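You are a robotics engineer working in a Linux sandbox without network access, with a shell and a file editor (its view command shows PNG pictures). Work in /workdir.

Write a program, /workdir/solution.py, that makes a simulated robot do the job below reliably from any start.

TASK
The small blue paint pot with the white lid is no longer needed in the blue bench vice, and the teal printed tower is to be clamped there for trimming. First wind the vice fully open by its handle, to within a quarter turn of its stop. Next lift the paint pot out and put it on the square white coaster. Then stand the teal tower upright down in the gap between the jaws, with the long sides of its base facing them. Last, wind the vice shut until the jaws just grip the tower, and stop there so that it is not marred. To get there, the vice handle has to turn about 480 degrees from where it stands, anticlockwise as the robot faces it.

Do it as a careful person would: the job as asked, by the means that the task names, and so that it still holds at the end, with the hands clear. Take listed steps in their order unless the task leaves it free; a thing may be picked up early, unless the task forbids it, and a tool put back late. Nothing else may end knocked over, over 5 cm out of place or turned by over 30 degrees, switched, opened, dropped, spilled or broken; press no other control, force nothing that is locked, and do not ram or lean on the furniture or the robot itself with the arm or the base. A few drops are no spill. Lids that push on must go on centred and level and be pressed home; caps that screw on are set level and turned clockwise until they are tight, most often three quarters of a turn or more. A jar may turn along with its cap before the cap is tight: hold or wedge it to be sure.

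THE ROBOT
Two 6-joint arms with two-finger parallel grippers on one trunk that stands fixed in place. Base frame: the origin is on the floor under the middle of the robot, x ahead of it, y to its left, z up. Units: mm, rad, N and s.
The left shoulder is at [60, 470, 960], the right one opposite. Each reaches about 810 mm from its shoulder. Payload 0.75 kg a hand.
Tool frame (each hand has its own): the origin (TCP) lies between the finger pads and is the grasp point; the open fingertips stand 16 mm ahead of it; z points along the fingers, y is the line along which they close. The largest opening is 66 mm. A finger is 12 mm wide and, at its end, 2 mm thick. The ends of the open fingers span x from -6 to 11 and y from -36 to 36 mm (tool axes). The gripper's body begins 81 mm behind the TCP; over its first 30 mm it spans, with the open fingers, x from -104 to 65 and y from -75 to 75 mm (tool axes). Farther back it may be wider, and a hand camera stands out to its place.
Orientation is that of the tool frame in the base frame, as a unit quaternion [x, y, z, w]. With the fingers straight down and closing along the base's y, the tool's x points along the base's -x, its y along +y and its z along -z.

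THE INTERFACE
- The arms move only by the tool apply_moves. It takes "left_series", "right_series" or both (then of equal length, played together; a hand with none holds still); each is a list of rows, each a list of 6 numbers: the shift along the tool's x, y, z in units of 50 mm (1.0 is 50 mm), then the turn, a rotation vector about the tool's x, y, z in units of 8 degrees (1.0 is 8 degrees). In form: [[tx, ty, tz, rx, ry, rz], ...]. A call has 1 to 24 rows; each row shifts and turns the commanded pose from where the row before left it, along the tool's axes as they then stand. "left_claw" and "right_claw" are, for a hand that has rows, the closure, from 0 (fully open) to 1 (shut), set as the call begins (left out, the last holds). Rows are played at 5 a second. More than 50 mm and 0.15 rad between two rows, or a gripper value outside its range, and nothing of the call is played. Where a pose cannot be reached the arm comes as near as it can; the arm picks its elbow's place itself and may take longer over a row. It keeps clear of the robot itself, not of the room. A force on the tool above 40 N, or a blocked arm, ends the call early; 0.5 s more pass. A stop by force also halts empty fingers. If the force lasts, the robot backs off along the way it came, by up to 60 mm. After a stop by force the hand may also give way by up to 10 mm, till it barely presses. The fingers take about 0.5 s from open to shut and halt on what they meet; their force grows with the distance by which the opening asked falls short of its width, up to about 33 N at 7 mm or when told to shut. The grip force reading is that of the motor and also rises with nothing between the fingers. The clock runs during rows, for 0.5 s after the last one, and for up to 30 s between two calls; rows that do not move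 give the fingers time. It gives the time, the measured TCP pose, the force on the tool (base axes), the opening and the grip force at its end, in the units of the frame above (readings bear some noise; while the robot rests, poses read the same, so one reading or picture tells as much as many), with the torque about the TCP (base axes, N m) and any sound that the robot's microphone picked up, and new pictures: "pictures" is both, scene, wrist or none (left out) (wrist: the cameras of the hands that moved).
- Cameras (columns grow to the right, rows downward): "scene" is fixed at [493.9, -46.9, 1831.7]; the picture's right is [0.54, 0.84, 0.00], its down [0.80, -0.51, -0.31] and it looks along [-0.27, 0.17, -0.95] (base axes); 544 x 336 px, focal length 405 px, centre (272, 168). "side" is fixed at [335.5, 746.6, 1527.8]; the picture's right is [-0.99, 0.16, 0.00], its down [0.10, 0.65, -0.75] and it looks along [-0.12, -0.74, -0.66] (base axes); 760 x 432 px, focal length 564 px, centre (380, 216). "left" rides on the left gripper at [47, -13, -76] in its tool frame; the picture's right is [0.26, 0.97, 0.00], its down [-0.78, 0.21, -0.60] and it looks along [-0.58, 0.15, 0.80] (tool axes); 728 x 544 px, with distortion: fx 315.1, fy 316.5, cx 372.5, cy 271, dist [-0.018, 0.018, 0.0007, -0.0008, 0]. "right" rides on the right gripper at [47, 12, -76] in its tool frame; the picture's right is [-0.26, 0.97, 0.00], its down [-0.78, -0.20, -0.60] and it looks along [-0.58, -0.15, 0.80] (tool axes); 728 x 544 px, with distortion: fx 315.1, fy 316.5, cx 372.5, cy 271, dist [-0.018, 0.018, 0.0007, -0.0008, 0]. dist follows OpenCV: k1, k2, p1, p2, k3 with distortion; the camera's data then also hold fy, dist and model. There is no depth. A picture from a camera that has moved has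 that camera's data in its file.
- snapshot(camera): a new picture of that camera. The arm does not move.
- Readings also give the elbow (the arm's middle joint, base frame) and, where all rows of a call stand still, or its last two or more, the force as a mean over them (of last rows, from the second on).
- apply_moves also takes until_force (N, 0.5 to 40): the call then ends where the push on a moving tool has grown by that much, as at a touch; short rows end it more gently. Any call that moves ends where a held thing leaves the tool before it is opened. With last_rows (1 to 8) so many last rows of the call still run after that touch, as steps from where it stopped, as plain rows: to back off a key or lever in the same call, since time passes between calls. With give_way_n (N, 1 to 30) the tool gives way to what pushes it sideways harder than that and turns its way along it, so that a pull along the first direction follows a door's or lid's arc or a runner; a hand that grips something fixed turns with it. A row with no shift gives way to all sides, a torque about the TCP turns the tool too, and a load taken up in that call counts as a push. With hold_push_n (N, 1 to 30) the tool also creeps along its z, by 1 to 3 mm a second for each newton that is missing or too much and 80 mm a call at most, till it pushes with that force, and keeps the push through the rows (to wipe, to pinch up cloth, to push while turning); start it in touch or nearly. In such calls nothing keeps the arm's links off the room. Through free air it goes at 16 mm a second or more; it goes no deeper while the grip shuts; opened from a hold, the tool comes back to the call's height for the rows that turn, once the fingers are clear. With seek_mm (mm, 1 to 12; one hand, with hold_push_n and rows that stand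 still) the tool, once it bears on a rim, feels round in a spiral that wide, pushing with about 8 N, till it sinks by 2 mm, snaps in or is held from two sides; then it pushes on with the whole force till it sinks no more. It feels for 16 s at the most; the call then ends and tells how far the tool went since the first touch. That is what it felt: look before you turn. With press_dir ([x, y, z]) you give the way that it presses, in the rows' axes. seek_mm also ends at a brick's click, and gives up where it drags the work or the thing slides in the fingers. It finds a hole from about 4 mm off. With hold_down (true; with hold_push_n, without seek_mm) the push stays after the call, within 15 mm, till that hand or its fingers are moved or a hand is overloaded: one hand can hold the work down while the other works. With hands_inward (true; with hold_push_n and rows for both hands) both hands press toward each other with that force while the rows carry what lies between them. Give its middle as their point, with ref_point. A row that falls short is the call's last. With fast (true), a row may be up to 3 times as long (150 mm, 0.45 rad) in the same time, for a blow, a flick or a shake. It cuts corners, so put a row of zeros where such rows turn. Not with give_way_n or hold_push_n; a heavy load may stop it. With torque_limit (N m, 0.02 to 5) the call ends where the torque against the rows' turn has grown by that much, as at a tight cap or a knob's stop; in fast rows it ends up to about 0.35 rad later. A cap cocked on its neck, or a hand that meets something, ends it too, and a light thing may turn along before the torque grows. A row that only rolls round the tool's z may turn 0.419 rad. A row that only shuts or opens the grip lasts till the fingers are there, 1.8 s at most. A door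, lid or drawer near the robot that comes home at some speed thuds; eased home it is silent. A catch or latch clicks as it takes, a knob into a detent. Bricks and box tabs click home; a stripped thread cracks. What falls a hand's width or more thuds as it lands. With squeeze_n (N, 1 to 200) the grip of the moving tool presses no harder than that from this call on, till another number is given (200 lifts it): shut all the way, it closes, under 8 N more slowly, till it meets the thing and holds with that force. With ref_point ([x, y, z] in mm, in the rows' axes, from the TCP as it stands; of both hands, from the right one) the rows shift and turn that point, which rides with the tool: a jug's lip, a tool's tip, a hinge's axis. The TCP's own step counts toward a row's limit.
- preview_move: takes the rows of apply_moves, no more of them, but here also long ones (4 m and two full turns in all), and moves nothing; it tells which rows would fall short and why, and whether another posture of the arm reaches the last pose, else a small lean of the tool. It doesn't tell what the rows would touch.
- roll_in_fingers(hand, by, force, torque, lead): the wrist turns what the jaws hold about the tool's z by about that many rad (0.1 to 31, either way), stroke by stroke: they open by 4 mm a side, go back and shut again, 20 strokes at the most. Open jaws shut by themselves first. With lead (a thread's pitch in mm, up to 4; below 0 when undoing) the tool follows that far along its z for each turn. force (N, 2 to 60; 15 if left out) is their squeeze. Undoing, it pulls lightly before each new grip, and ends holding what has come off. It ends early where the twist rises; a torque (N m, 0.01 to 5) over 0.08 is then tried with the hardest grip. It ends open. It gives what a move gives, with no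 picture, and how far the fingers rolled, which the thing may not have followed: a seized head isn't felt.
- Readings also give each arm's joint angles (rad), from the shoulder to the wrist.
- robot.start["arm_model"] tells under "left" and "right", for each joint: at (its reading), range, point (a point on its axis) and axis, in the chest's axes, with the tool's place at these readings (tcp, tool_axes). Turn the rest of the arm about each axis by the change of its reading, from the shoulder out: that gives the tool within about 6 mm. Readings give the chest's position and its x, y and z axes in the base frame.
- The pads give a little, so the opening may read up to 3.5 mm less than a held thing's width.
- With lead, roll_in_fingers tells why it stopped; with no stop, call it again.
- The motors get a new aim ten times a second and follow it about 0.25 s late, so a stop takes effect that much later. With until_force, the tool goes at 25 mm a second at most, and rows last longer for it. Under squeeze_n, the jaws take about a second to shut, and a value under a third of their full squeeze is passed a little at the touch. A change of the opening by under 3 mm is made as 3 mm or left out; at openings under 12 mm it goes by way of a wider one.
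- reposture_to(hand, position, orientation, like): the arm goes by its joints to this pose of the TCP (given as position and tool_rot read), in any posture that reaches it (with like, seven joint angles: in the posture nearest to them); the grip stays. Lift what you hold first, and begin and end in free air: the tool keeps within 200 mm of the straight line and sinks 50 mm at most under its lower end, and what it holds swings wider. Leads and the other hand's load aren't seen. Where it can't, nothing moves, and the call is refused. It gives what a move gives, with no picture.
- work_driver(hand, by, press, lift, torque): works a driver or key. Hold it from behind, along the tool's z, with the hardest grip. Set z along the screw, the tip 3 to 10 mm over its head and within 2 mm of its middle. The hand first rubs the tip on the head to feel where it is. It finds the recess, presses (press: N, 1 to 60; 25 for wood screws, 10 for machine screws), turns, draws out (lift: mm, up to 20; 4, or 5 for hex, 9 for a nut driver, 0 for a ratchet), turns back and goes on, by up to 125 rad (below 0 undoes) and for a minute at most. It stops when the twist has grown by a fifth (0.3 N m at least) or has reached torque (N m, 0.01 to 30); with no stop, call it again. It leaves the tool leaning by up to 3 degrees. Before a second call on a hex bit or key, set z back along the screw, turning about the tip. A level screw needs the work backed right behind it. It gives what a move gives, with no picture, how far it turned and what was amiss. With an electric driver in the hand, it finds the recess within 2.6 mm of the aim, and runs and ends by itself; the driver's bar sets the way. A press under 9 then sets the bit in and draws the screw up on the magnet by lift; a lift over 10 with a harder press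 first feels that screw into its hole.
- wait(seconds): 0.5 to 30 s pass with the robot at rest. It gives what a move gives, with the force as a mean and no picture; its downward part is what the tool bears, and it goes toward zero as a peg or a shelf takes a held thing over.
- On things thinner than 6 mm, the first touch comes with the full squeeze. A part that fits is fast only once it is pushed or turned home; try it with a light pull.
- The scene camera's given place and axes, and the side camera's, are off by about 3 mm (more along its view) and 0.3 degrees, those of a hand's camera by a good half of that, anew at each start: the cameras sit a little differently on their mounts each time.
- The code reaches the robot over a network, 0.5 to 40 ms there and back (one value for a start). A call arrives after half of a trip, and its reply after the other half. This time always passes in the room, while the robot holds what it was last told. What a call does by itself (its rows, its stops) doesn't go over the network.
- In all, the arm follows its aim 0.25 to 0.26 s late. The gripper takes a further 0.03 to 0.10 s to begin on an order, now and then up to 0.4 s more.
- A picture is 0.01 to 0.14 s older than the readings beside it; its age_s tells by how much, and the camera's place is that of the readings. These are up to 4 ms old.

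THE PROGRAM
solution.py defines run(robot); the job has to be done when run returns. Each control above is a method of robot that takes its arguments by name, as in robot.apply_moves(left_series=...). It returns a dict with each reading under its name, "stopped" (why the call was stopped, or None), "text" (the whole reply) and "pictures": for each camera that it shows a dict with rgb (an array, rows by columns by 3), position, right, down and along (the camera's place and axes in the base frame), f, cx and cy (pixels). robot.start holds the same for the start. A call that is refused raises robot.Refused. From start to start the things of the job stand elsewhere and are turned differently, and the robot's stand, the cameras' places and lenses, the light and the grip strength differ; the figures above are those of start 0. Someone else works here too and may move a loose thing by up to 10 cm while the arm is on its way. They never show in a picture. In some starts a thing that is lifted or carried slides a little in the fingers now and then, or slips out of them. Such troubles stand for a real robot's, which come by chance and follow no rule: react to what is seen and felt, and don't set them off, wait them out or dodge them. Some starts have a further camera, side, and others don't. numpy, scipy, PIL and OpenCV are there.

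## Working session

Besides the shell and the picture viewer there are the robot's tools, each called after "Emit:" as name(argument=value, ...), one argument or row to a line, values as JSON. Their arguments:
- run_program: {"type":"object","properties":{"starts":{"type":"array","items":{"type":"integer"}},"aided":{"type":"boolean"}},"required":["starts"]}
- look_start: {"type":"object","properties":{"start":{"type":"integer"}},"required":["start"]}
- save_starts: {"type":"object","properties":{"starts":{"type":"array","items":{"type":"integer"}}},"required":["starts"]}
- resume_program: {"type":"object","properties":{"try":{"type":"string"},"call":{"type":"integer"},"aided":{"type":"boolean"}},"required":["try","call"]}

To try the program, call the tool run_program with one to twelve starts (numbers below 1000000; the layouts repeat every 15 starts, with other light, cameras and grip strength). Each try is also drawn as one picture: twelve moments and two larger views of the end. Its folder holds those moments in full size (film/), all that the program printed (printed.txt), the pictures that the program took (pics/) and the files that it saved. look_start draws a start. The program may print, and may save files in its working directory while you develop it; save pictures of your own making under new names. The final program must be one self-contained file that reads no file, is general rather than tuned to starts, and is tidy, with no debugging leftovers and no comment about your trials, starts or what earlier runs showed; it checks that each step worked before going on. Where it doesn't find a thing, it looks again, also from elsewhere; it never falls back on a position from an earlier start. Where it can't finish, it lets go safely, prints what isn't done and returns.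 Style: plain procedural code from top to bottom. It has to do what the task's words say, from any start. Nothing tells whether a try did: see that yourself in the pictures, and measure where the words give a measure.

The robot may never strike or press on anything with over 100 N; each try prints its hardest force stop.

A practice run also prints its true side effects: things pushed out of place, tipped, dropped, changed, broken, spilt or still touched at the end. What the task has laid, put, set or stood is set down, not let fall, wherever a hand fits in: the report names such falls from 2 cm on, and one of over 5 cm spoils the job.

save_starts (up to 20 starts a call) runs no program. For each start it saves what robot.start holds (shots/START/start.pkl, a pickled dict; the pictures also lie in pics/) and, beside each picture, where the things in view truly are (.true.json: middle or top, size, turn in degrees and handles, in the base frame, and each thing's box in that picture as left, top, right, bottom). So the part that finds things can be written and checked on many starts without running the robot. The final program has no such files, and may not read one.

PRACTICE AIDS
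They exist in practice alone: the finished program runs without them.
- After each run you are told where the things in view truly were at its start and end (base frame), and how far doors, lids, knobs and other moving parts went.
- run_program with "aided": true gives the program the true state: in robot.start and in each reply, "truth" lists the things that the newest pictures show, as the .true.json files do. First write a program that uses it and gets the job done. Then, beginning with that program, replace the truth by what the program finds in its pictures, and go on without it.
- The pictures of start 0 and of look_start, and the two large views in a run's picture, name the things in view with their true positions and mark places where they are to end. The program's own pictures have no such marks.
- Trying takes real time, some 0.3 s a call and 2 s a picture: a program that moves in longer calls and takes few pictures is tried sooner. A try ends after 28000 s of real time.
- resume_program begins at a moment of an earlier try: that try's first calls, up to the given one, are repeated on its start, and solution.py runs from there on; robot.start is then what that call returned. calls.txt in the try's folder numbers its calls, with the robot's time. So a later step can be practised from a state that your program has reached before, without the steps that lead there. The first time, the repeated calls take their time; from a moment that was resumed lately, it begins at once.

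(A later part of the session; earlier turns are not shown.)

```bash
cd /workdir && ls && wc -l src/*.py dev/tail.py && cat src/a_shapes.py src/b_vision.py
```

```text
all.txt
bak
build.py
crops.py
dev
kin.py
mont.py
pics
runs
sheet.py
shots
solution.py
src
start0
truth.py
v
  173 src/a_shapes.py
  354 src/b_vision.py
  231 src/c_arms.py
  146 src/d_plans.py
  160 src/e_looking.py
   86 src/f_crank.py
  159 src/g_carry.py
  113 src/h_job.py
   60 dev/tail.py
 1482 total
"""Open the bench vice, put the paint pot on the coaster and clamp the tower in the vice.

Poses are 4 x 4 matrices in mm; angles are in degrees. Unless a name says otherwise, poses are in
the bench frame: its origin lies on the bench top under the middle of the fixed jaw's face, x runs
along the spindle away from the handle, and z is up. Things are found by fitting their shapes to
the pictures, and each sight of the vice also corrects the readings of the arm that took it.
"""
import itertools

import cv2
import numpy as np
from scipy.spatial import ConvexHull, cKDTree
from scipy.spatial.transform import Rotation

HANDS = ("left", "right")
TO_OPEN = 480.0         # turn of the handle from where it stands to its stop
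OPEN_GAP = 42.0         # between the jaws at the stop
FEED = 6.0 / 360        # travel of the jaw for a degree of the handle
SPINDLE_Z, GAP_FLOOR, JAW_TOP = 58.0, 68.0, 114.5
CRANK_ARM, KNOB_X = 60.0, -167.0
POT_RADIUS, POT_HALF = 20.0, 31.7
TOWER_BASE, TOWER_THICK, TOWER_HALF = 22.0, 13.6, 39.0
COASTER_TOP = 6.0
OPEN_ENOUGH = 30.0      # the handle is left this far short of its stop
TOUCHING = (OPEN_GAP - TOWER_THICK) / FEED


# ---------------------------------------------------------------- geometry

def frame(shift=(0, 0, 0), turn=(0, 0, 0)):
    pose = np.eye(4)
    pose[:3, :3] = cv2.Rodrigues(np.radians(np.array(turn, float)))[0]
    pose[:3, 3] = shift
    return pose


def inverse(pose):
    return np.linalg.inv(pose)


def carry(pose, points):
    return points @ np.swapaxes(pose[..., :3, :3], -1, -2) + pose[..., None, :3, 3]


def nudged(pose, change):
    """The pose shifted and turned about its own origin, along the outer axes."""
    moved = frame(turn=change[3:6]) @ pose
    moved[:3, 3] = pose[:3, 3] + change[:3]
    return moved


def shifted(pose, shift):
    return frame(shift) @ pose


def difference(pose, origin):
    """The change for which nudged(origin, change) is the pose."""
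    turn = Rotation.from_matrix(pose[:3, :3] @ origin[:3, :3].T).as_rotvec(degrees=True)
    return np.r_[pose[:3, 3] - origin[:3, 3], turn]


def slopes(function, x, step=0.01):
    value = function(x)
    return value, np.array([(function(x + d) - value) / step for d in np.eye(len(x)) * step]).T


def lean_of(pose):
    return np.degrees(np.arccos(np.clip(pose[2, 2], -1, 1)))


# ---------------------------------------------------------------- shapes

def block(x0, x1, half, z0, z1, bevel=0.0):
    middle = np.array([(x0 + x1) / 2, 0, (z0 + z1) / 2])
    size = np.array([(x1 - x0) / 2, half, (z1 - z0) / 2])
    signs = np.array(list(itertools.product((-1, 1), repeat=3)))
    return np.unique(np.vstack([middle + signs * (size - bevel * (1 - e)) for e in np.eye(3)]), axis=0)


def lathe(profile, axis=2, at=(0, 0, 0), sides=24):
    a = np.arange(sides) * 2 * np.pi / sides
    rings = [np.c_[r * np.cos(a), r * np.sin(a), np.full(sides, h)] for r, h in profile]
    return np.roll(np.vstack(rings), axis - 2, axis=1) + at


def rounded(x0, x1, half, radius, levels):
    corners = [(x1 - radius, half - radius), (x0 + radius, half - radius),
               (x0 + radius, radius - half), (x1 - radius, radius - half)]
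    return np.array([(x + (radius - inset) * np.cos(a), y + (radius - inset) * np.sin(a), z)
                     for inset, z in levels for quarter, (x, y) in enumerate(corners)
                     for a in (quarter + np.linspace(0, 1, 5)) * np.pi / 2])


def solid(colour, corners, step=2.5):
    """A convex part: its faces, and points along its edges with the two faces that meet there."""
    hull = ConvexHull(corners)
    normals, rows = hull.equations[:, :3], []
    for i, neighbours in enumerate(hull.neighbors):
        for k, j in enumerate(neighbours):
            if j > i and normals[i] @ normals[j] < 0.9995:
                a, b = corners[np.delete(hull.simplices[i], k)]
                length = np.linalg.norm(b - a)
                count = max(1, round(length / step))
                rows += [np.r_[a + (b - a) * (m + 0.5) / count, (b - a) / length, normals[i], normals[j],
                               length / count] for m in range(count)]
    rows = np.array(rows)
    return dict(colour=colour, corners=corners, faces=np.unique(hull.equations.round(4), axis=0),
                at=rows[:, :3], along=rows[:, 3:6], one=rows[:, 6:9], other=rows[:, 9:12], length=rows[:, 12],
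                sharp=(rows[:, 6:9] * rows[:, 9:12]).sum(1) < 0.8)


SHAPES = {
    "vice": [solid("blue", block(3.7, 32.3, 49.8, 69, JAW_TOP, 5.2)),
             solid("blue", block(4.2, 114.2, 31.6, 15.6, 69.7, 7)),
             solid("blue", rounded(-35, 103.3, 54.5, 25, [(0, 0), (0, 11), (5, 16.2)])),
             solid("steel", block(0.2, 3.6, 49.8, 70, JAW_TOP)),
             solid("steel", block(42, 104.3, 25, 70, 82.5)),
             solid("steel", block(-27.5, -4, 78.2, 0, 2)),
             solid("steel", block(72, 95.5, 78.2, 0, 2))],
    "jaw": [solid("blue", block(-71, -45.3, 49.8, 69, JAW_TOP, 5.2)),
            solid("blue", block(-76, -46, 30, 25, 69.8, 5.2)),
            solid("steel", block(-45.3, -OPEN_GAP, 49.8, 70, JAW_TOP)),
            solid("steel", block(-55, 20, 16.4, 38.4, GAP_FLOOR))],
    "crank": [solid("steel", lathe([(10, -156.3), (10, -70)], 0)),
              solid("steel", lathe([(5, -CRANK_ARM), (5, CRANK_ARM)], 1, (-146.2, 0, 0), 16)),
              solid("steel", lathe([(8 * np.sin(a), CRANK_ARM + 8 * np.cos(a)) for a in np.linspace(0.15, 3, 9)],
                                   1, (-146.2, 0, 0), 16)),
              solid("black", lathe([(8.9, -191.7), (8.9, -142)], 0, (0, -CRANK_ARM, 0)))],
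    "pot": [solid("paint", lathe([(17.8, -POT_HALF), (20.2, -28.8), (20.2, 9)])),
            solid("white", lathe([(20.2, 9), (20.2, 14.4), (17.2, 18.8)])),
            solid("white", lathe([(19.7, 18.8), (19.7, POT_HALF)]))],
    "tower": [solid("teal", block(-6, 6, 21, -37, 38.6)),
              solid("teal", block(-TOWER_BASE / 2, TOWER_BASE / 2, 25, -TOWER_HALF, -37))],
    "coaster": [solid("white", rounded(-47.5, 47.5, 47.5, 10, [(0, -COASTER_TOP), (0, 0)]))],
}
VICE = ("vice", "jaw", "crank")

# Sections of a finger: z, then its spans in x and, from the face of its tip, in y (tool axes).
FINGER = [(16, (-6, 11), (0, 3)), (-20, (-16, 23), (3, 22)), (-50, (-27, 35), (7, 28)), (-80, (-26, 26), (7, 28))]
# Spans in x, y and z of the gripper's rail, its two camera mounts and the wrist.
BODY = [((-38, 38), (-76, 76), (-105, -80)), ((-108, -38), (-27, 27), (-138, -94)),
        ((38, 65), (-30, 30), (-111, -80)), ((-38, 38), (-38, 38), (-230, -105))]


def finger_points(opening, levels):
    table = np.array([(z, *xs, *ys) for z, xs, ys in FINGER[::-1]], float)
    x0, x1, y0, y1 = [np.interp(levels, table[:, 0], table[:, k]) for k in range(1, 5)]
    return np.vstack([np.c_[x, y + opening / 2, levels] for x in (x0, (x0 + x1) / 2, x1) for y in (y0, y1)])


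def hand_points(opening):
    finger = finger_points(opening, np.arange(16, -81, -8.0))
    body = [list(itertools.product(*[np.linspace(a, b, 2 + (b - a) // 30) for a, b in box])) for box in BODY]
    return np.vstack([finger, finger * [1, -1, 1]] + body)


def vice_poses(wound):
    """Poses of the vice's parts with the handle wound in so far from its open stop."""
    return {"vice": np.eye(4), "jaw": frame((wound * FEED, 0, 0)),
            "crank": frame((wound * FEED, 0, SPINDLE_Z), (wound, 0, 0))}


def knob_at(wound):
    return (vice_poses(wound)["crank"] @ [KNOB_X, -CRANK_ARM, 0, 1])[:3]


def distance_to(name, pose, points):
    local = (points - pose[:3, 3]) @ pose[:3, :3]
    gaps = []
    for part in SHAPES[name]:
        outside = np.maximum(part["corners"].min(0) - local, local - part["corners"].max(0))
        gaps.append(np.linalg.norm(np.maximum(outside, 0), axis=-1) + np.minimum(outside.max(-1), 0))
    return np.min(gaps, axis=0)


# ---------------------------------------------------------------- pictures

def ramp(value, low, high):
    return np.clip((value - low) / (high - low), 0, 1)


def make_view(picture):
    """An undistorted picture with its lens, its camera's given pose and a map for each colour."""
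    lens = np.array([[picture["f"], 0, picture["cx"]], [0, picture.get("fy", picture["f"]), picture["cy"]], [0, 0, 1.0]])
    rgb = np.ascontiguousarray(picture["rgb"], np.uint8)
    hidden = np.zeros(rgb.shape[:2], np.uint8)
    if "dist" in picture:
        rgb = cv2.undistort(rgb, lens, np.array(picture["dist"], float))
        hidden = 1 - cv2.undistort(hidden + 1, lens, np.array(picture["dist"], float))
    lens[:2, 2] -= 0.5
    given = frame(picture["position"])
    given[:3, :3] = Rotation.from_matrix(np.c_[picture["right"], picture["down"], picture["along"]]).as_matrix()
    smooth = cv2.GaussianBlur(rgb.astype(np.float32) / 255, (0, 0), 0.7)
    hue, saturation, value = cv2.split(cv2.cvtColor(smooth, cv2.COLOR_RGB2HSV))
    lit = ramp(value * saturation, 0.02, 0.06)
    blue = ramp(abs(hue - 230), 38, 24) * lit
    wood = (abs(hue - 32) < 14) & (saturation > 0.25) & (value > 0.4)
    wood_saturation, wood_value = [np.median(m[wood]) if wood.sum() > 500 else usual
                                   for m, usual in ((saturation, 0.5), (value, 0.8))]
    colours = {"blue": blue * ramp(saturation, 0.12, 0.38),
               "paint": blue * ramp(saturation, 0.58, 0.72) * ramp(value, 0.2, 0.35),
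               "teal": ramp(abs(hue - 175), 35, 20) * lit * ramp(saturation, 0.15, 0.45),
               "white": ramp(saturation / wood_saturation, 0.65, 0.35) * ramp(value / wood_value, 0.55, 0.75)}
    return dict(lens=lens, given=given, rgb=rgb, tone=np.sqrt(smooth), colours=colours, hidden=hidden,
                dark=(value < 0.36) & (value * saturation < np.where(abs(hue - 205) < 45, 0.3 * value, 0.11)))


def hide_fingers(view, hands):
    """Mark what the fingers hide; each hand is given by its pose in the camera's frame and its opening."""
    for (tool, opening), side, levels in itertools.product(hands, (-1, 1), ([16, -20], [-20, -50, -70])):
        points = carry(tool, finger_points(opening, np.array(levels, float)) * [1, side, 1])
        points[:, 2] = np.maximum(points[:, 2], 5)
        cv2.fillConvexPoly(view["hidden"], cv2.convexHull(project(view, points).astype(np.int32)), 1)
    near = cv2.dilate(view["hidden"], np.ones((25, 25), np.uint8))
    view["hidden"] = cv2.dilate(near & view["dark"], np.ones((5, 5), np.uint8))


def project(view, points):
    return points[:, :2] / points[:, 2:] * np.diag(view["lens"])[:2] + view["lens"][:2, 2]


def rays_at(view, pixels):
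    return np.c_[(pixels - view["lens"][:2, 2]) / np.diag(view["lens"])[:2], np.ones(len(pixels))]


def pick(image, pixels):
    pixels = pixels.astype(np.float32)
    return cv2.remap(image, pixels[..., 0], pixels[..., 1], cv2.INTER_LINEAR, borderMode=cv2.BORDER_REPLICATE)


def depths(part, pose, rays):
    """How deep each of the camera's rays goes before it meets the part."""
    normals = part["faces"][:, :3] @ pose[:3, :3].T
    towards = rays @ normals.T
    crossing = (normals @ pose[:3, 3] - part["faces"][:, 3]) / np.where(abs(towards) < 1e-9, 1e-9, towards)
    enter = np.where(towards < 0, crossing, -np.inf).max(1)
    leave = np.where(towards >= 0, crossing, np.inf).min(1)
    return np.where((enter < leave) & (leave > 0), enter, np.inf)


def visible_edges(view, poses, names):
    """Points on the edges of the named things that no thing hides; poses are in the camera's frame."""
    columns = []
    for name in names:
        pose = poses[name]
        for part in SHAPES[name]:
            sight = part["at"] + pose[:3, 3] @ pose[:3, :3]
            one, other = [(sight * part[face]).sum(1) < 0 for face in ("one", "other")]
            points = carry(pose, part["at"])
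            k = np.flatnonzero(((one != other) | (one & part["sharp"])) & (points[:, 2] > 20))
            pixels = project(view, points[k])
            along = project(view, points[k] + part["along"][k] @ pose[:3, :3].T) - pixels
            outward = project(view, points[k] + 0.1 * (part["one"] + part["other"])[k] @ pose[:3, :3].T) - pixels
            scale = np.linalg.norm(along, axis=1) + 1e-9
            normal = np.c_[-along[:, 1], along[:, 0]] / scale[:, None]
            columns.append(dict(name=np.full(len(k), name), colour=np.full(len(k), part["colour"]), at=part["at"][k],
                                pixel=pixels, depth=points[k, 2], rim=(one != other)[k],
                                normal=normal * np.where((normal * outward).sum(1) < 0, -1, 1)[:, None],
                                weight=np.minimum(scale * part["length"][k] / 3, 1.5)))
    edges = {key: np.concatenate([c[key] for c in columns]) for key in columns[0]}
    parts = [(part, pose) for name, pose in poses.items() for part in SHAPES[name]]
    rays = rays_at(view, edges["pixel"])
    keep = np.min([depths(part, pose, rays) for part, pose in parts], axis=0) > edges["depth"] - 0.7
    keep &= ((edges["pixel"] > 4) & (edges["pixel"] < np.array(view["hidden"].shape[::-1]) - 5)).all(1)
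    keep[keep] = view["hidden"][tuple(edges["pixel"][keep, ::-1].astype(int).T)] == 0
    edges = {key: value[keep] for key, value in edges.items()}
    rays = rays_at(view, edges["pixel"] + 2.5 * edges["normal"])
    behind = np.array([depths(part, pose, rays) for part, pose in parts])
    colours = np.array([part["colour"] for part, _ in parts])
    edges["beyond"] = np.where(np.isinf(behind.min(0)), "", colours[behind.argmin(0)])
    return edges


def match_edges(view, edges, reach):
    """For each edge point, how far along its normal the picture has such an edge, and how clearly."""
    if len(edges["at"]) == 0:
        return np.zeros(0), np.zeros(0)
    steps = np.arange(-reach - 1, reach + 1.01, 0.5)
    pixels = edges["pixel"][:, None] + steps[:, None] * edges["normal"][:, None]
    tone = pick(view["tone"], pixels)
    contrast = np.linalg.norm(tone[:, 4:] - tone[:, :-4], axis=2) / 0.12
    contrast = 0.6 * contrast / np.sqrt(1 + contrast ** 2 / 2)
    score, keyed = contrast, np.zeros(len(contrast), bool)
    for key, members in (("blue", ("blue", "paint")), ("teal", ("teal",)), ("white", ("white",))):
        sign = (np.isin(edges["colour"], members) * 1.0 - np.isin(edges["beyond"], members)) * edges["rim"] * ~keyed
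        if sign.any():
            colour = pick(view["colours"][key], pixels)
            fall = np.maximum((colour[:, :-4] - colour[:, 4:]) * sign[:, None] / 0.25, 0)
            agreed = contrast * np.minimum(0.15 + fall, 1) * 1.5 + 0.05 * np.minimum(fall, 2)
            score = np.where(sign[:, None] != 0, agreed, score)
            keyed |= sign != 0
    steps = steps[2:-2]
    score = (score + 1e-6) * (pick(view["hidden"], pixels[:, 2:-2]) == 0)
    before, middle, after = score[:, :-2], score[:, 1:-1], score[:, 2:]
    peak = (middle >= before) & (middle > after) & (before > 0) & (after > 0)
    best = np.arange(len(score)), (middle * peak * np.exp(-(steps[1:-1] / reach) ** 2)).argmax(1)
    bend = np.minimum(before[best] - 2 * middle[best] + after[best], -1e-6)
    offset = steps[1:-1][best[1]] + 0.25 * (before[best] - after[best]) / bend * peak[best]
    return offset, np.clip(middle[best] - 0.08, 0, 1) * peak[best]


def support(view, poses, names):
    """How much of the things' outline is in sight, and what share of that the picture bears out."""
    edges = visible_edges(view, poses, names)
    if len(edges["at"]) == 0:
        return 0, 0
    offset, clearness = match_edges(view, edges, 3)
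    borne_out = np.minimum(clearness / 0.3, 1) * (abs(offset) < np.maximum(1.6, 0.7 * view["lens"][0, 0] / edges["depth"]))
    sides = edges["pixel"][:, None] + np.array([[-4], [4]]) * edges["normal"][:, None]
    white_on_white = (edges["colour"] == "white") & (pick(view["colours"]["white"], sides).min(1) > 0.5)
    weight = edges["weight"] * edges["rim"] * (edges["beyond"] != edges["colour"])
    weight = weight * np.where(white_on_white, np.maximum(borne_out, 0.2), 1)
    return weight.sum(), weight @ borne_out / (weight.sum() + 1e-6)


def fit(views, names, place, x, spread, reaches, expected=None):
    """Adjust x till the edges of the things at place(x, view) lie on those in the pictures.

    Returns x and the information that the pictures alone give about it.
    """
    x = np.array(x, float)
    expected = np.zeros(len(x)) if expected is None else np.array(expected, float)
    prior = inverse(spread) if np.ndim(spread) == 2 else np.diag(1.0 / np.square(spread))
    information = np.zeros_like(prior)
    for reach in reaches:
        sets = [visible_edges(view, place(x, view), names) for view in views]
        matches = [match_edges(view, edges, reach) for view, edges in zip(views, sets)]
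        weight = np.concatenate([edges["weight"] * clearness for edges, (_, clearness) in zip(sets, matches)])
        if weight.sum() < 3:
            break

        def misses(trial):
            out = []
            for view, edges, (offset, _) in zip(views, sets, matches):
                poses, points = place(trial, view), np.zeros_like(edges["at"])
                for name in names:
                    points[edges["name"] == name] = carry(poses[name], edges["at"][edges["name"] == name])
                out.append(((project(view, points) - edges["pixel"]) * edges["normal"]).sum(1) - offset)
            return np.concatenate(out)

        miss, jacobian = slopes(misses, x)
        for tightness in (0.6, 0.36, 0.24, 0.18):
            scale = max(0.6, reach * tightness)
            trust = weight / (1 + (miss / scale) ** 2) ** 2 / (10 * scale ** 2)
            information = jacobian.T @ (jacobian * trust[:, None])
            step = -np.linalg.solve(information + prior, jacobian.T @ (trust * miss) + prior @ (x - expected))
            x, miss = x + step, miss + jacobian @ step
    return x, information


def evidence_of(view):
    """For each colour, 1 where the picture has it, -1 where it has another and 0 where it cannot tell."""
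    shown = 1 - np.maximum(view["hidden"], view["dark"] * 0.7)
    evidence = {key: 2 * colour - 1 for key, colour in view["colours"].items()}
    evidence["paint"] = np.maximum(evidence["paint"], view["colours"]["white"] - 1)
    evidence["teal"] = np.maximum(evidence["teal"], -0.6)
    return {key: (value * shown).astype(np.float32) for key, value in evidence.items()}


def best_cover(view, evidence, poses, reach):
    """The shift in the picture at which the things cover most of their colours, its score and their area."""
    parts = [(part["colour"], carry(pose, part["corners"])) for name, pose in poses.items() for part in SHAPES[name]]
    if min(points[:, 2].min() for _, points in parts) < 15:
        return np.zeros(2), -np.inf, 1
    outlines = [(colour, project(view, points)) for colour, points in sorted(parts, key=lambda p: -p[1][:, 2].mean())]
    pixels = np.vstack([outline for colour, outline in outlines if colour in evidence])
    low = np.floor(np.maximum(pixels.min(0), -reach)).astype(int)
    size = np.ceil(np.minimum(pixels.max(0), np.array(view["hidden"].shape[::-1]) + reach)).astype(int) + 1 - low
    if size.min() < 2:
        return np.zeros(2), -np.inf, 1
    keys = [key for key in evidence if any(colour == key for colour, _ in outlines)]
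    labels = np.zeros(size[::-1], np.uint8)
    for colour, outline in outlines:
        hull = cv2.convexHull(np.round((outline - low) * 8).astype(np.int32))
        cv2.fillConvexPoly(labels, hull, keys.index(colour) + 1 if colour in keys else 0, shift=3)
    window = np.float32([[1, 0, reach - low[0]], [0, 1, reach - low[1]]])
    scores = sum(cv2.matchTemplate(cv2.warpAffine(evidence[key], window, tuple(map(int, size + 2 * reach))),
                                   np.float32(labels == k + 1), cv2.TM_CCORR) for k, key in enumerate(keys))
    _, score, _, place = cv2.minMaxLoc(scores)
    return np.array(place, float) - reach, score, max(1, (labels > 0).sum())


def colour_scores(view, name, poses):
    """For each of a thing's poses before the camera, how much of its own colour it covers, less other colours."""
    evidence = {key: cv2.resize(value, None, fx=0.25, fy=0.25, interpolation=cv2.INTER_AREA)
                for key, value in evidence_of(view).items()}
    evidence["white"] = np.minimum(evidence["white"], 0.1)
    scores = []
    for pose in poses:
        labels = np.zeros(evidence["white"].shape, np.uint8)
        parts = [carry(pose, part["corners"]) for part in SHAPES[name]]
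        for k in np.argsort([-np.linalg.norm(points.mean(0)) for points in parts]):
            outline = (project(view, np.maximum(parts[k], [-np.inf, -np.inf, 10])) - 1.5) * 2
            cv2.fillConvexPoly(labels, cv2.convexHull(outline.astype(np.int32)), int(k) + 1, shift=3)
        scores.append(sum(evidence[part["colour"]][labels == k + 1].sum() for k, part in enumerate(SHAPES[name])))
    return np.array(scores)


def blobs(view, colour, least):
    """Middles and areas of the picture's patches of a colour, the largest first."""
    mask = np.uint8((view["colours"][colour] > 0.5) & (view["hidden"] == 0))
    mask = cv2.morphologyEx(mask, cv2.MORPH_CLOSE, np.ones((3, 3), np.uint8))
    _, _, stats, middles = cv2.connectedComponentsWithStats(mask)
    return [(middles[k], stats[k, 4]) for k in 1 + np.argsort(-stats[1:, 4]) if stats[k, 4] >= least]


def at_height(view, camera, pixel, height):
    """Where the ray through a pixel comes down to this height; far off if it does not."""
    ray = camera[:3, :3] @ rays_at(view, np.array([pixel]))[0]
    return camera[:3, 3] + ray * max(camera[2, 3] - height, 1) / max(-ray[2], 0.02)


def place_by_colour(view, camera, evidence, poses_at, stance, pixel, reach):
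    """Stand a thing at its stance's height on the ray through a pixel and slide it onto its colours."""
    pose = stance.copy()
    pose[:3, 3] = at_height(view, camera, pixel, stance[2, 3])
    shift, score, area = best_cover(view, evidence, poses_at(inverse(camera) @ pose), reach)
    pose[:3, 3] = at_height(view, camera, pixel + shift, stance[2, 3])
    return score, score / area, pose


# ---------------------------------------------------------------- finding the vice

def vice_in(bench, wound):
    """Poses of the vice's parts in the frame in which the bench has this pose."""
    return {name: bench @ pose for name, pose in vice_poses(wound).items()}


def find_bench(views):
    """The bench frame in the base frame, from the fixed cameras, and how well they bear it out."""
    middle, guesses = frame((20, 0, 60)), []
    for view in views:
        evidence = {"blue": evidence_of(view)["blue"]}
        for pixel, _ in blobs(view, "blue", 300)[:4]:
            tried = [place_by_colour(view, view["given"], evidence, lambda p: vice_in(p @ inverse(middle), TO_OPEN),
                                     frame((0, 0, height), (0, 0, yaw)), pixel, 16)
                     for height in range(760, 1081, 40) for yaw in range(-60, 61, 10)]
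            guesses += [(share, pose @ inverse(middle)) for _, share, pose in sorted(tried, key=lambda t: -t[0])[:2]]
    best = (None, 0)
    for _, guess in sorted(guesses, key=lambda g: -g[0])[:6]:
        def place(x, view):
            k = 4 + 6 * [v is view for v in views].index(True)
            bench = nudged(guess, np.r_[x[:3], 0, 0, x[3]])
            return vice_in(inverse(nudged(view["given"], x[k:k + 6])) @ bench, TO_OPEN)

        spread = [30, 30, 40, 10] + [3, 3, 4, 0.3, 0.3, 0.3] * len(views)
        x, _ = fit(views, ("vice", "jaw"), place, np.zeros(len(spread)), spread, (10, 8, 6, 4, 3, 2.5, 2))
        shares = [share * min(1, seen / 60) for seen, share in (support(v, place(x, v), ("vice", "jaw")) for v in views)]
        if np.mean(shares) > best[1]:
            best = (nudged(guess, np.r_[x[:3], 0, 0, x[3]]), np.mean(shares))
    return best


def find_wound(views, cameras, others, about, within):
    """How far the handle is wound in, taken to lie within so many degrees of a value."""
    def poses_for(wound, view):
        camera = cameras[[v is view for v in views].index(True)]
        return {name: inverse(camera) @ pose for name, pose in {**vice_poses(wound), **others}.items()}

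    def backing(wound):
        return sum(seen * (share - 0.35) for seen, share in (support(v, poses_for(wound, v), ("crank",)) for v in views))

    guess = max(np.arange(about - within, about + within + 1, 3.0), key=backing)
    x, _ = fit(views, ("crank",), lambda x, view: poses_for(x[0], view), [guess], [5], (4, 3, 2), [guess])
    return x[0], backing(x[0])


# ---------------------------------------------------------------- finding loose things

def stances_of(name):
    """The ways a thing can come to rest, as poses with the height of its origin."""
    def stance(height, yaw, tilt):
        return frame((0, 0, height), (0, 0, yaw)) @ frame(turn=(0, tilt, 0))

    if name == "coaster":
        return [stance(COASTER_TOP, yaw, 0) for yaw in range(0, 90, 10)]
    if name == "tower":
        return ([stance(floor + TOWER_HALF, yaw, 0) for floor in (0, GAP_FLOOR) for yaw in range(0, 180, 12)]
                + [stance(8, yaw, 94.5) for yaw in range(0, 360, 15)]
                + [stance(22.5, yaw, 93.8) @ frame(turn=(0, 0, 90)) for yaw in range(0, 360, 15)]
                + [stance(JAW_TOP + 8, yaw, 90) for yaw in range(0, 360, 20)])
    return ([stance(floor + POT_HALF, 0, tilt) for floor in (3, GAP_FLOOR) for tilt in (0, 180)]
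            + [stance(floor + POT_RADIUS, yaw, 90) for floor in (0, GAP_FLOOR) for yaw in range(0, 360, 20)]
            + [stance(height, yaw, tilt) for height, tilt in ((118, 25), (128, 50), (133, 72), (135, 95))
               for yaw in range(0, 360, 30)])


def refine(views, name, guess, others, spread, reaches=(10, 7, 5, 3, 2.5)):
    """Fit a thing near a guess. Returns its pose, how much of it is in sight and the share borne out."""
    def place(x, view):
        return {key: inverse(view["camera"]) @ pose for key, pose in {**others, name: guess @ frame(x[:3], x[3:])}.items()}

    x, _ = fit(views, (name,), place, np.zeros(6), spread, reaches)
    seen, share = np.array([support(view, place(x, view), (name,)) for view in views]).T
    return guess @ frame(x[:3], x[3:]), seen.sum(), seen @ share / (seen.sum() + 1e-6)


def freedom(name, pose):
    """How far a resting thing's pose may differ from a guess, along and about its own axes."""
    if name == "pot":
        return [10, 10, 10, 12, 12, 0.01]
    up = abs(pose[2, :3])
    on_bench = pose[2, 3] < TOWER_HALF + 10
    return np.r_[12 - (9 if on_bench else 4) * up, (1.0 if on_bench else 6) + 14 * up]


def search(view, name, others):
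    """Look for a thing anywhere on the bench near the vice. Returns its pose or None."""
    colour = SHAPES[name][0]["colour"]
    evidence = {key: value for key, value in evidence_of(view).items() if key in [p["colour"] for p in SHAPES[name]]}
    guesses = []
    for pixel, area in blobs(view, colour, 25)[:12]:
        spot = at_height(view, view["camera"], pixel, 40)
        pixels_per_mm = view["lens"][0, 0] / np.linalg.norm(spot - view["camera"][:3, 3])
        if not (-160 < spot[0] < 330 and abs(spot[1]) < 440) or area < (2500 if name == "coaster" else 150) * pixels_per_mm ** 2:
            continue
        tried = [place_by_colour(view, view["camera"], evidence, lambda p: {name: p}, stance, pixel,
                                 int(4 + 22 * pixels_per_mm)) for stance in stances_of(name)]
        tried = [t for t in tried if t[2][2, 3] < 60 or distance_to("vice", np.eye(4), t[2][:3, 3]) < 50]
        guesses += [t for t in sorted(tried, key=lambda t: -t[0])[:4] if t[1] > 0.2]
    best, best_score = None, 0
    for _, _, guess in sorted(guesses, key=lambda g: -g[1])[:8]:
        pose, seen, share = refine([view], name, guess, others, freedom(name, guess))
        _, cover, area = best_cover(view, evidence, {name: inverse(view["camera"]) @ pose}, 1)
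        if seen > 12 and share > 0.55 and cover > 0.25 * area and share * cover > best_score:
            best, best_score = pose, share * cover
    return best
```

```bash
cd /workdir && cat src/c_arms.py src/d_plans.py
```

```text
# ---------------------------------------------------------------- arms
# An arm's joints are its swing, the pitch of its upper arm, the bend of its elbow and the roll, pitch and roll
# of its wrist. Its errors are the six joints' offsets, its camera's shift and the bench's shift and yaw.

WRIST_TO_TOOL = Rotation.from_euler("y", 90, degrees=True)
ERROR_SPREAD = np.array([1.5, 1.5, 1.5, 3, 3, 3, 1.7, 1.7, 1.7, 8, 8, 12, 0.7])
ERROR_DRIFT = np.array([0.06, 0.06, 0.06, 0.12, 0.12, 0.12, 0, 0, 0, 0, 0, 0, 0])
VIEW_SPREAD = np.array([0.7, 0.7, 0.7, 0.2, 0.2, 0.2])
FRICTION_LAG = np.array([0.1, 0.8, 0.55, 0.25, 0.25, 0.25])


def euler(axes, angles):
    return Rotation.from_euler(axes, np.stack(angles, axis=-1), degrees=True)


def wrist_joints(swing, pitch, tool_axes):
    return (euler("ZY", [swing, pitch]).inv() * Rotation.from_matrix(tool_axes) * WRIST_TO_TOOL.inv()).as_euler("XYX", True)


def make_arm(start, hand):
    model = start["arm_model"][hand]
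    used = [k for k, (low, high) in enumerate(model["range"]) if high > low]
    chest = frame(start["chest position"])
    chest[:3, :3] = np.transpose(start["chest axes"])
    shoulder, elbow, wrist, tcp = carry(chest, np.array([model["point"][used[k]] for k in (1, 2, 4)] + [model["tcp"]]))
    links = np.array([elbow - shoulder, wrist - elbow, tcp - wrist])
    lengths = np.linalg.norm(links, axis=1)
    swing = np.arctan2(wrist[1] - shoulder[1], wrist[0] - shoulder[0])
    ahead, across = np.array([np.cos(swing), np.sin(swing), 0]), np.array([-np.sin(swing), np.cos(swing), 0])
    upper, fore = np.degrees(np.arctan2(-links[:2, 2], links[:2] @ ahead))
    tool_axes = chest[:3, :3] @ np.transpose(model["tool_axes"])
    joints = np.r_[np.degrees(swing), upper, fore - upper, wrist_joints(np.degrees(swing), fore, tool_axes)]
    axes = np.array(model["axis"])[used] @ chest[:3, :3].T
    signs = np.sign((axes * [(0, 0, 1), across, across, links[1], np.cross(links[1], links[2]), links[2]]).sum(1))
    zeros = joints - signs * np.degrees(model["at"])[used]
    low, high = np.sort(zeros + signs * np.degrees(model["range"])[used].T, axis=0)
    low[2], low[4] = 10, 12     # keep off a straight elbow and a straight wrist
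    return dict(hand=hand, shoulder=shoulder, lengths=lengths, used=used, signs=signs, zeros=zeros, low=low, high=high,
                errors=np.zeros(13), doubt=np.diag(ERROR_SPREAD ** 2), sights=0, lead=np.zeros(6), held=None)


def forward(arm, joints):
    """The tool's pose and the elbow's place in the base frame, for one or many sets of joints."""
    swing, pitch, bend, *wrist = np.transpose(joints)
    fore = euler("ZY", [swing, pitch + bend])
    tool = fore * euler("XYX", wrist) * WRIST_TO_TOOL
    elbow = arm["shoulder"] + euler("ZY", [swing, pitch]).apply([arm["lengths"][0], 0, 0])
    pose = np.broadcast_to(np.eye(4), np.shape(swing) + (4, 4)).copy()
    pose[..., :3, :3] = tool.as_matrix()
    pose[..., :3, 3] = elbow + fore.apply([arm["lengths"][1], 0, 0]) + tool.apply([0, 0, arm["lengths"][2]])
    return pose, elbow


def bench_for(job, errors):
    return nudged(job["bench"], np.r_[errors[9:12], 0, 0, errors[12]])


def joints_for(job, arm, poses):
    """The joint readings at which the tool truly has these poses."""
    poses = bench_for(job, arm["errors"]) @ poses
    upper, fore, hand = arm["lengths"]
    x, y, z = np.transpose(poses[..., :3, 3] - hand * poses[..., :3, 2] - arm["shoulder"])
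    bend = np.arccos(np.clip((x * x + y * y + z * z - upper ** 2 - fore ** 2) / (2 * upper * fore), -1, 1))
    pitch = -np.arctan2(z, np.hypot(x, y)) - np.arctan2(fore * np.sin(bend), upper + fore * np.cos(bend))
    swing, pitch, bend = np.degrees([np.arctan2(y, x), pitch, bend])
    wrist = wrist_joints(swing, pitch + bend, poses[..., :3, :3])
    return np.concatenate([np.stack([swing, pitch, bend], axis=-1), wrist], axis=-1) - arm["errors"][:6]


def tool_at(job, arm, joints, errors=None):
    """Where the tool truly is at these joint readings."""
    errors = arm["errors"] if errors is None else errors
    return inverse(bench_for(job, errors)) @ forward(arm, joints + errors[:6])[0]


def slack(arm, joints):
    """How far the joints are from their limits."""
    bend = joints[..., 2] + arm["errors"][2] - arm["low"][2]
    return np.minimum(np.minimum(joints - arm["low"], arm["high"] - joints).min(-1), bend)


def take_reading(job, reply):
    job["reply"] = reply
    for hand, arm in job["arms"].items():
        arm["joints"] = arm["zeros"] + arm["signs"] * np.degrees(reply[hand + "_joint angles"])[arm["used"]]
        arm["read"] = frame(reply[hand + "_position"])
        arm["read"][:3, :3] = Rotation.from_quat(reply[hand + "_tool_rot"]).as_matrix()
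        arm["opening"] = reply[hand + "_gripper_width"]


def tool_of(job, arm):
    return tool_at(job, arm, arm["joints"])


def other_arm(job, arm):
    return next(other for other in job["arms"].values() if other is not arm)


def shoulder_of(job, arm):
    return (inverse(job["bench"]) @ np.r_[arm["shoulder"], 1])[:3]


def heading_to(job, arm, target):
    x, y = target[:2] - shoulder_of(job, arm)[:2]
    return np.degrees(np.arctan2(y, x))


# ---------------------------------------------------------------- room to move

def room_for(job, points, without=()):
    """The least distance from each set of points to the bench and to the things on it."""
    x, y, z = np.moveaxis(points, -1, 0)
    clutter = np.maximum(z - 50, np.minimum(170 - x, 370 - abs(y)))
    tall = np.maximum(z - 220, np.maximum(130 - x, 310 - abs(y)))
    gaps = [np.maximum(np.minimum(z, np.minimum(clutter, tall)), -90 - x), z + 30]
    gaps += [distance_to(name, pose, points) for name, pose in {**vice_poses(job["wound"]), **job["things"]}.items()
             if name not in without]
    return np.min(gaps, axis=(0, -1))


def outline_of(job, arm, joints):
    """Points on the hand, its load and the forearm's middle line, for each set of joints."""
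    tools = tool_at(job, arm, joints)
    points = hand_points(66 if arm["held"] is None else arm["opening"])
    if arm["held"] is not None:
        points = np.vstack([points] + [carry(arm["grip"], part["corners"][::3]) for part in SHAPES[arm["held"]]])
    elbow = carry(inverse(job["bench"]), forward(arm, joints)[1][..., None, :])
    wrist = carry(tools, np.array([[0, 0, -arm["lengths"][2]]]))
    return np.concatenate([carry(tools, points)] + [wrist + t * (elbow - wrist) for t in (0.25, 0.5, 0.75, 1)], axis=-2)


def room_along(job, arm, path):
    """The room that the arm has at each set of joints, from the things and from the other arm."""
    other = other_arm(job, arm)
    points = outline_of(job, arm, path)
    apart = cKDTree(outline_of(job, other, other["joints"])).query(points[:, ::3])[0].min(1) - 45
    return np.minimum(room_for(job, points), apart)


# ---------------------------------------------------------------- moving

def call(job, arm, rows, claw=None, **options):
    if claw is not None:
        options[arm["hand"] + "_claw"] = float(claw)
    reply = job["robot"].apply_moves(**{arm["hand"] + "_series": np.array(rows, float).tolist()}, **options)
    take_reading(job, reply)
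    return reply


def set_fingers(job, arm, opening, **options):
    call(job, arm, np.zeros((7, 6)), claw=1 - opening / 66, **options)


def drive(job, arm, path, anew=True, **options):
    """Take the arm through the sets of joints, aiming ahead by its friction. Returns whether it got through."""
    if anew:
        arm["goal"] = arm["joints"]
        arm["aim"] = forward(arm, arm["joints"] + arm["lead"])[0]
    rows = []
    for joints in path:
        arm["lead"] = np.clip(arm["lead"] + 4 * (joints - arm["goal"]), -FRICTION_LAG, FRICTION_LAG)
        arm["goal"] = joints
        aim = forward(arm, joints + arm["lead"])[0]
        change = difference(aim, arm["aim"])
        for _ in range(count := int(max(np.linalg.norm(change[:3]) / 48, np.linalg.norm(change[3:]) / 8.4)) + 1):
            rows.append((change.reshape(2, 3) / count @ arm["aim"][:3, :3] / [[50], [8]]).ravel())
            arm["aim"] = nudged(arm["aim"], change / count)
    for first in range(0, len(rows), 24):
        reply = call(job, arm, rows[first:first + 24], **options)
        if reply["stopped"] or "out of reach" in reply["text"]:
            arm["lead"] = np.zeros(6)
            return False
    return True


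def eased(length, step):
    """Shares of a way that is covered in steps no longer than this, gently at both ends."""
    return (1 - np.cos(np.linspace(0, np.pi, int(np.pi / 2 * length / step) + 2)[1:])) / 2


def straight(job, arm, pose, step=15, **options):
    """Move the tool straight to a pose, as far as it is in reach."""
    now = tool_of(job, arm)
    change = difference(pose, now)
    shares = eased(max(np.linalg.norm(change[:3]), 4 * np.linalg.norm(change[3:])), step)
    path = joints_for(job, arm, np.array([nudged(now, share * change) for share in shares]))
    in_reach = np.minimum.accumulate(slack(arm, path)) > min(0, slack(arm, arm["joints"]) - 1)
    return drive(job, arm, path[in_reach], **options) and in_reach.all()


def settle(job, arm, pose, within=1.2):
    """Work off what is left between the tool and a pose close by. Returns the distance that remains."""
    for _ in range(5):
        miss = difference(pose, tool_of(job, arm))
        if np.linalg.norm(miss[:3]) < within and np.linalg.norm(miss[3:]) < within:
            break
        straight(job, arm, pose, 3)
    return np.linalg.norm(pose[:3, 3] - tool_of(job, arm)[:3, 3])


def travel(job, arm, joints):
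    """Take the arm to a set of joints, in an arc that is as high as it needs to keep clear."""
    start, options = arm["joints"], []
    length = np.linalg.norm(np.diff(forward(arm, np.linspace(start, joints, 6))[0][:, :3, 3], axis=0), axis=1).sum()
    for lift in (0, 6, 12, 20, 30):
        shares = eased(max(length + 12 * lift, 5 * abs(joints - start).max()), 45 if arm["held"] is None else 32)
        path = start + np.outer(shares, joints - start)
        path[:, 1] = np.maximum(path[:, 1] - lift * np.sqrt(abs(np.sin(np.pi * shares))), arm["low"][1] + 3)
        room = room_along(job, arm, np.vstack([start, path]))
        wanted = np.minimum(40, np.minimum(room[0] + 150 * shares, room[-1] + 150 * (1 - shares))) - 8
        options.append((max(0, (wanted - room[1:]).max()), lift, path))
        if options[-1][0] == 0:
            break
    return drive(job, arm, min(options, key=lambda option: option[:2])[2])


def pointing(position, yaw, tilt):
    """A tool pose: straight down, then tilted outward along a heading."""
    return frame(position, (0, 0, yaw)) @ frame(turn=(0, 180 - tilt, 0))


def park(job, arm, inward=20):
    """Fold the arm up near its shoulder, high and out of the cameras' way."""
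    heading = -inward * np.sign(arm["shoulder"][1])
    pose = frame(arm["shoulder"], (0, 0, heading)) @ pointing((202, 0, 210), 0, 20)
    joints = joints_for(job, arm, inverse(job["bench"]) @ pose)
    for _ in range(3):
        if abs(joints - arm["joints"]).max() > 8:
            travel(job, arm, joints)


# ---------------------------------------------------------------- choosing grips and places

STAND_OFF = 70.0        # the hand comes in along its fingers from this far back
LIFT = 62.0             # a thing is lifted and lowered straight over this height
HANDOVER_COST = 7.0


def grips_on(name):
    """Tool poses in a thing's own frame, and what each costs over the best kind of grip."""
    if name == "pot":
        ways = itertools.product((-10, 2, 24), range(0, 360, 15), range(-130, 131, 10))
        grips = [(pointing((0, 0, height), yaw, tilt) @ frame((0, 0, -3)),
                  (height > 10) * 2 + (tilt < 0) * 2 + (height > 10 and abs(tilt) > 90) * 10)
                 for height, yaw, tilt in ways if abs(tilt) >= 30 or height > 10]
    else:
        ways = itertools.product((TOWER_HALF - 10, -15), range(0, 360, 90), range(-130, 131, 5))
        grips = [(pointing((0, 0, height), yaw, 0) @ frame((10 * np.sign(tilt) * (yaw % 180 > 0), 0, 0), (0, -tilt, 0)),
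                  (yaw % 180 > 0) + (tilt < 0) * 3 + abs(tilt - 35) / 20)
                 for height, yaw, tilt in ways if abs(tilt) >= (60 if height < 0 else 30 * (yaw % 180 > 0))]
    return [np.array(column, float) for column in zip(*grips)]


def width_in(name, pose):
    """How wide a thing is between the fingers when it has this pose in the tool's frame."""
    return np.ptp(carry(pose, SHAPES[name][0]["corners"])[:, 1])


def ways_at(tools):
    """Each tool pose with those on the straight ways to and from it."""
    return np.stack([tools, tools @ frame((0, 0, -STAND_OFF / 2)), tools @ frame((0, 0, -STAND_OFF)),
                     shifted(tools, (0, 0, LIFT))], axis=1)


def reach_cost(job, arm, tools):
    costs = np.full(len(tools), np.inf)
    tried = np.flatnonzero(tools[:, 2, 2] < 0.35)
    if len(tried):
        tried = tried[slack(arm, joints_for(job, arm, tools[tried])) > 4]
    if len(tried):
        joints = joints_for(job, arm, ways_at(tools[tried]).reshape(-1, 4, 4)).reshape(len(tried), -1, 6)
        free = slack(arm, joints).min(1)
        costs[tried] = np.where((free > 4) & (np.ptp(joints, axis=1).max(1) < 50), np.maximum(0, 20 - free) / 3, np.inf)
    return costs


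def room_cost(job, tools, name, wanted=10):
    room = room_for(job, carry(ways_at(tools)[:, :3], hand_points(66)).reshape(len(tools), -1, 3), [name])
    return np.where(room > wanted / 5, 12 * np.maximum(0, 1 - room / wanted), np.inf) + np.maximum(0, tools[:, 2, 2] + 0.6) * 5


def cheapest(costs, further_cost):
    """The least of the costs and its index, with a further cost that is worked out only where it can matter."""
    best = (np.inf, None)
    for batch in np.array_split(np.argsort(costs), len(costs) // 60 + 1)[:30]:
        if len(batch) == 0 or costs[batch[0]] >= best[0]:
            break
        total = costs[batch] + further_cost(batch)
        if total.min() < best[0]:
            best = (total.min(), batch[total.argmin()])
    return best


def best_place(job, arm, name, grips, grip_costs, places):
    """The cheapest pair of a grip and a place for one arm: cost, grip and place."""
    g, p = [index.ravel() for index in np.meshgrid(np.arange(len(grips)), np.arange(len(places)))]
    tools = places[p] @ grips[g]
    cost, k = cheapest(grip_costs[g] + reach_cost(job, arm, tools), lambda batch: room_cost(job, tools[batch], name))
    return (cost, None, None) if k is None else (cost, grips[g[k]], places[p[k]])


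def hands_cost(grip, grips):
    """What it costs that an open hand comes to each of the grips while another one, at its grip, opens and leaves."""
    points = hand_points(66)
    ways = carry(ways_at(grips)[:, :3], points[points[:, 2] > -110]).reshape(len(grips), -1, 3)
    other = carry(ways_at(grip[None])[0, :3], np.vstack([points, hand_points(38)])).reshape(-1, 3)
    apart = cKDTree(other).query(ways, distance_upper_bound=30)[0].min(1)
    return np.where(apart > 10, np.maximum(0, 22 - apart) / 2, np.inf)


def best_handover(job, giver, name, grip, places):
    """How the other arm can take a thing over in the air and bring it to a place: cost, the thing's pose, its grip."""
    taker = other_arm(job, giver)
    grips, costs = grips_on(name)
    usable = np.flatnonzero((grips[:, :3, 2] @ grip[:3, 2] < 0.2) & (abs(grips[:, 2, 3] - grip[2, 3]) > 22))
    grips, costs = grips[usable], costs[usable]
    if len(grips) == 0:
        return np.inf, None, None
    costs += hands_cost(grip, grips)
    kinds = [(*other[2].round(2), round(width_in(name, inverse(other)) / 20)) for other in grips]
    for kind in set(kinds):
        alike = np.array([k == kind for k in kinds])
        costs[alike] += best_place(job, taker, name, grips[alike][:1], np.zeros(1), places)[0]
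    usable = np.argsort(costs)[:min(60, np.isfinite(costs).sum())]
    grips, costs = grips[usable], costs[usable]
    ways = itertools.product((-20, 30), range(-180, 181, 60), (110, 200), range(-40, 41, 20), range(40, 101, 20), range(-90, 91, 30))
    tools = np.array([pointing((x, y, z), heading_to(job, giver, (x, y)) + turn, tilt) @ frame(turn=(0, 0, roll))
                      for x, y, z, turn, tilt, roll in ways if z > 150 or abs(y) > 100])
    tool_costs = reach_cost(job, giver, tools) + (tools[:, 2, 3] > 150)
    tools, tool_costs = tools[tool_costs < 4], tool_costs[tool_costs < 4]
    g, t = [index.ravel() for index in np.meshgrid(np.arange(len(grips)), np.arange(len(tools)))]
    takes = tools[t] @ inverse(grip) @ grips[g]
    cost, k = cheapest(costs[g] + tool_costs[t] + reach_cost(job, taker, takes),
                       lambda batch: room_cost(job, takes[batch], name, 35) + room_cost(job, tools[t[batch]], name, 35))
    return (cost, None, None) if k is None else (cost + HANDOVER_COST, tools[t[k]] @ inverse(grip), grips[g[k]])


def best_pick(job, name, places):
    """The arm and the grip with which a thing is best brought to one of the places, and what that costs."""
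    grips, kinds = grips_on(name)
    tools = job["things"][name] @ grips
    options, givers = [(np.inf, None, None)], []
    for arm in job["arms"].values():
        costs = kinds + reach_cost(job, arm, tools)
        usable = np.isfinite(costs)
        if usable.any():
            costs[usable] += room_cost(job, tools[usable], name)
            usable = costs < costs.min() + 12
            cost, grip, _ = best_place(job, arm, name, grips[usable], costs[usable], places)
            options.append((cost, arm, grip))
            for end in (grips[:, 2, 3] < -5, grips[:, 2, 3] > 15):
                givers.append((costs[end].min(), arm, grips[end][costs[end].argmin()]))
    for cost, arm, grip in sorted(givers, key=lambda giver: giver[0]):
        if cost + HANDOVER_COST + 2 < min(option[0] for option in options):
            options.append((cost + best_handover(job, arm, name, grip, places)[0], arm, grip))
    return min(options, key=lambda option: option[0])


def spun(name, pose):
    """All the poses in which a thing looks as it does in this one."""
    return np.array([pose @ frame(turn=(0, 0, yaw)) for yaw in range(0, 360, 15 if name == "pot" else 180)])


def goal_places(job, name):
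    if name == "pot":
        return spun(name, frame(job["things"]["coaster"][:3, 3] + [0, 0, POT_HALF]))
    return spun(name, frame((-TOWER_BASE / 2 - 8, 0, GAP_FLOOR + TOWER_HALF)))


def resting_places(job, name):
    """Free spots on the bench, one on each side of the vice, where a thing can stand and wait for a new grip."""
    spots = np.array([(x, y, POT_HALF if name == "pot" else TOWER_HALF) for x in (30, 90) for y in range(-290, 291, 20)])
    free = np.min([distance_to(key, pose, spots * [1, 1, 0]) for key, pose in all_but(job, name).items()], axis=0)
    costs = np.maximum(0, 60 - free) + np.hypot(spots[:, 0], abs(spots[:, 1]) - 190) / 10
    return np.vstack([spun(name, frame(spots[np.argmin(costs + 1000 * (spots[:, 1] * side < 0))])) for side in (-1, 1)])
```

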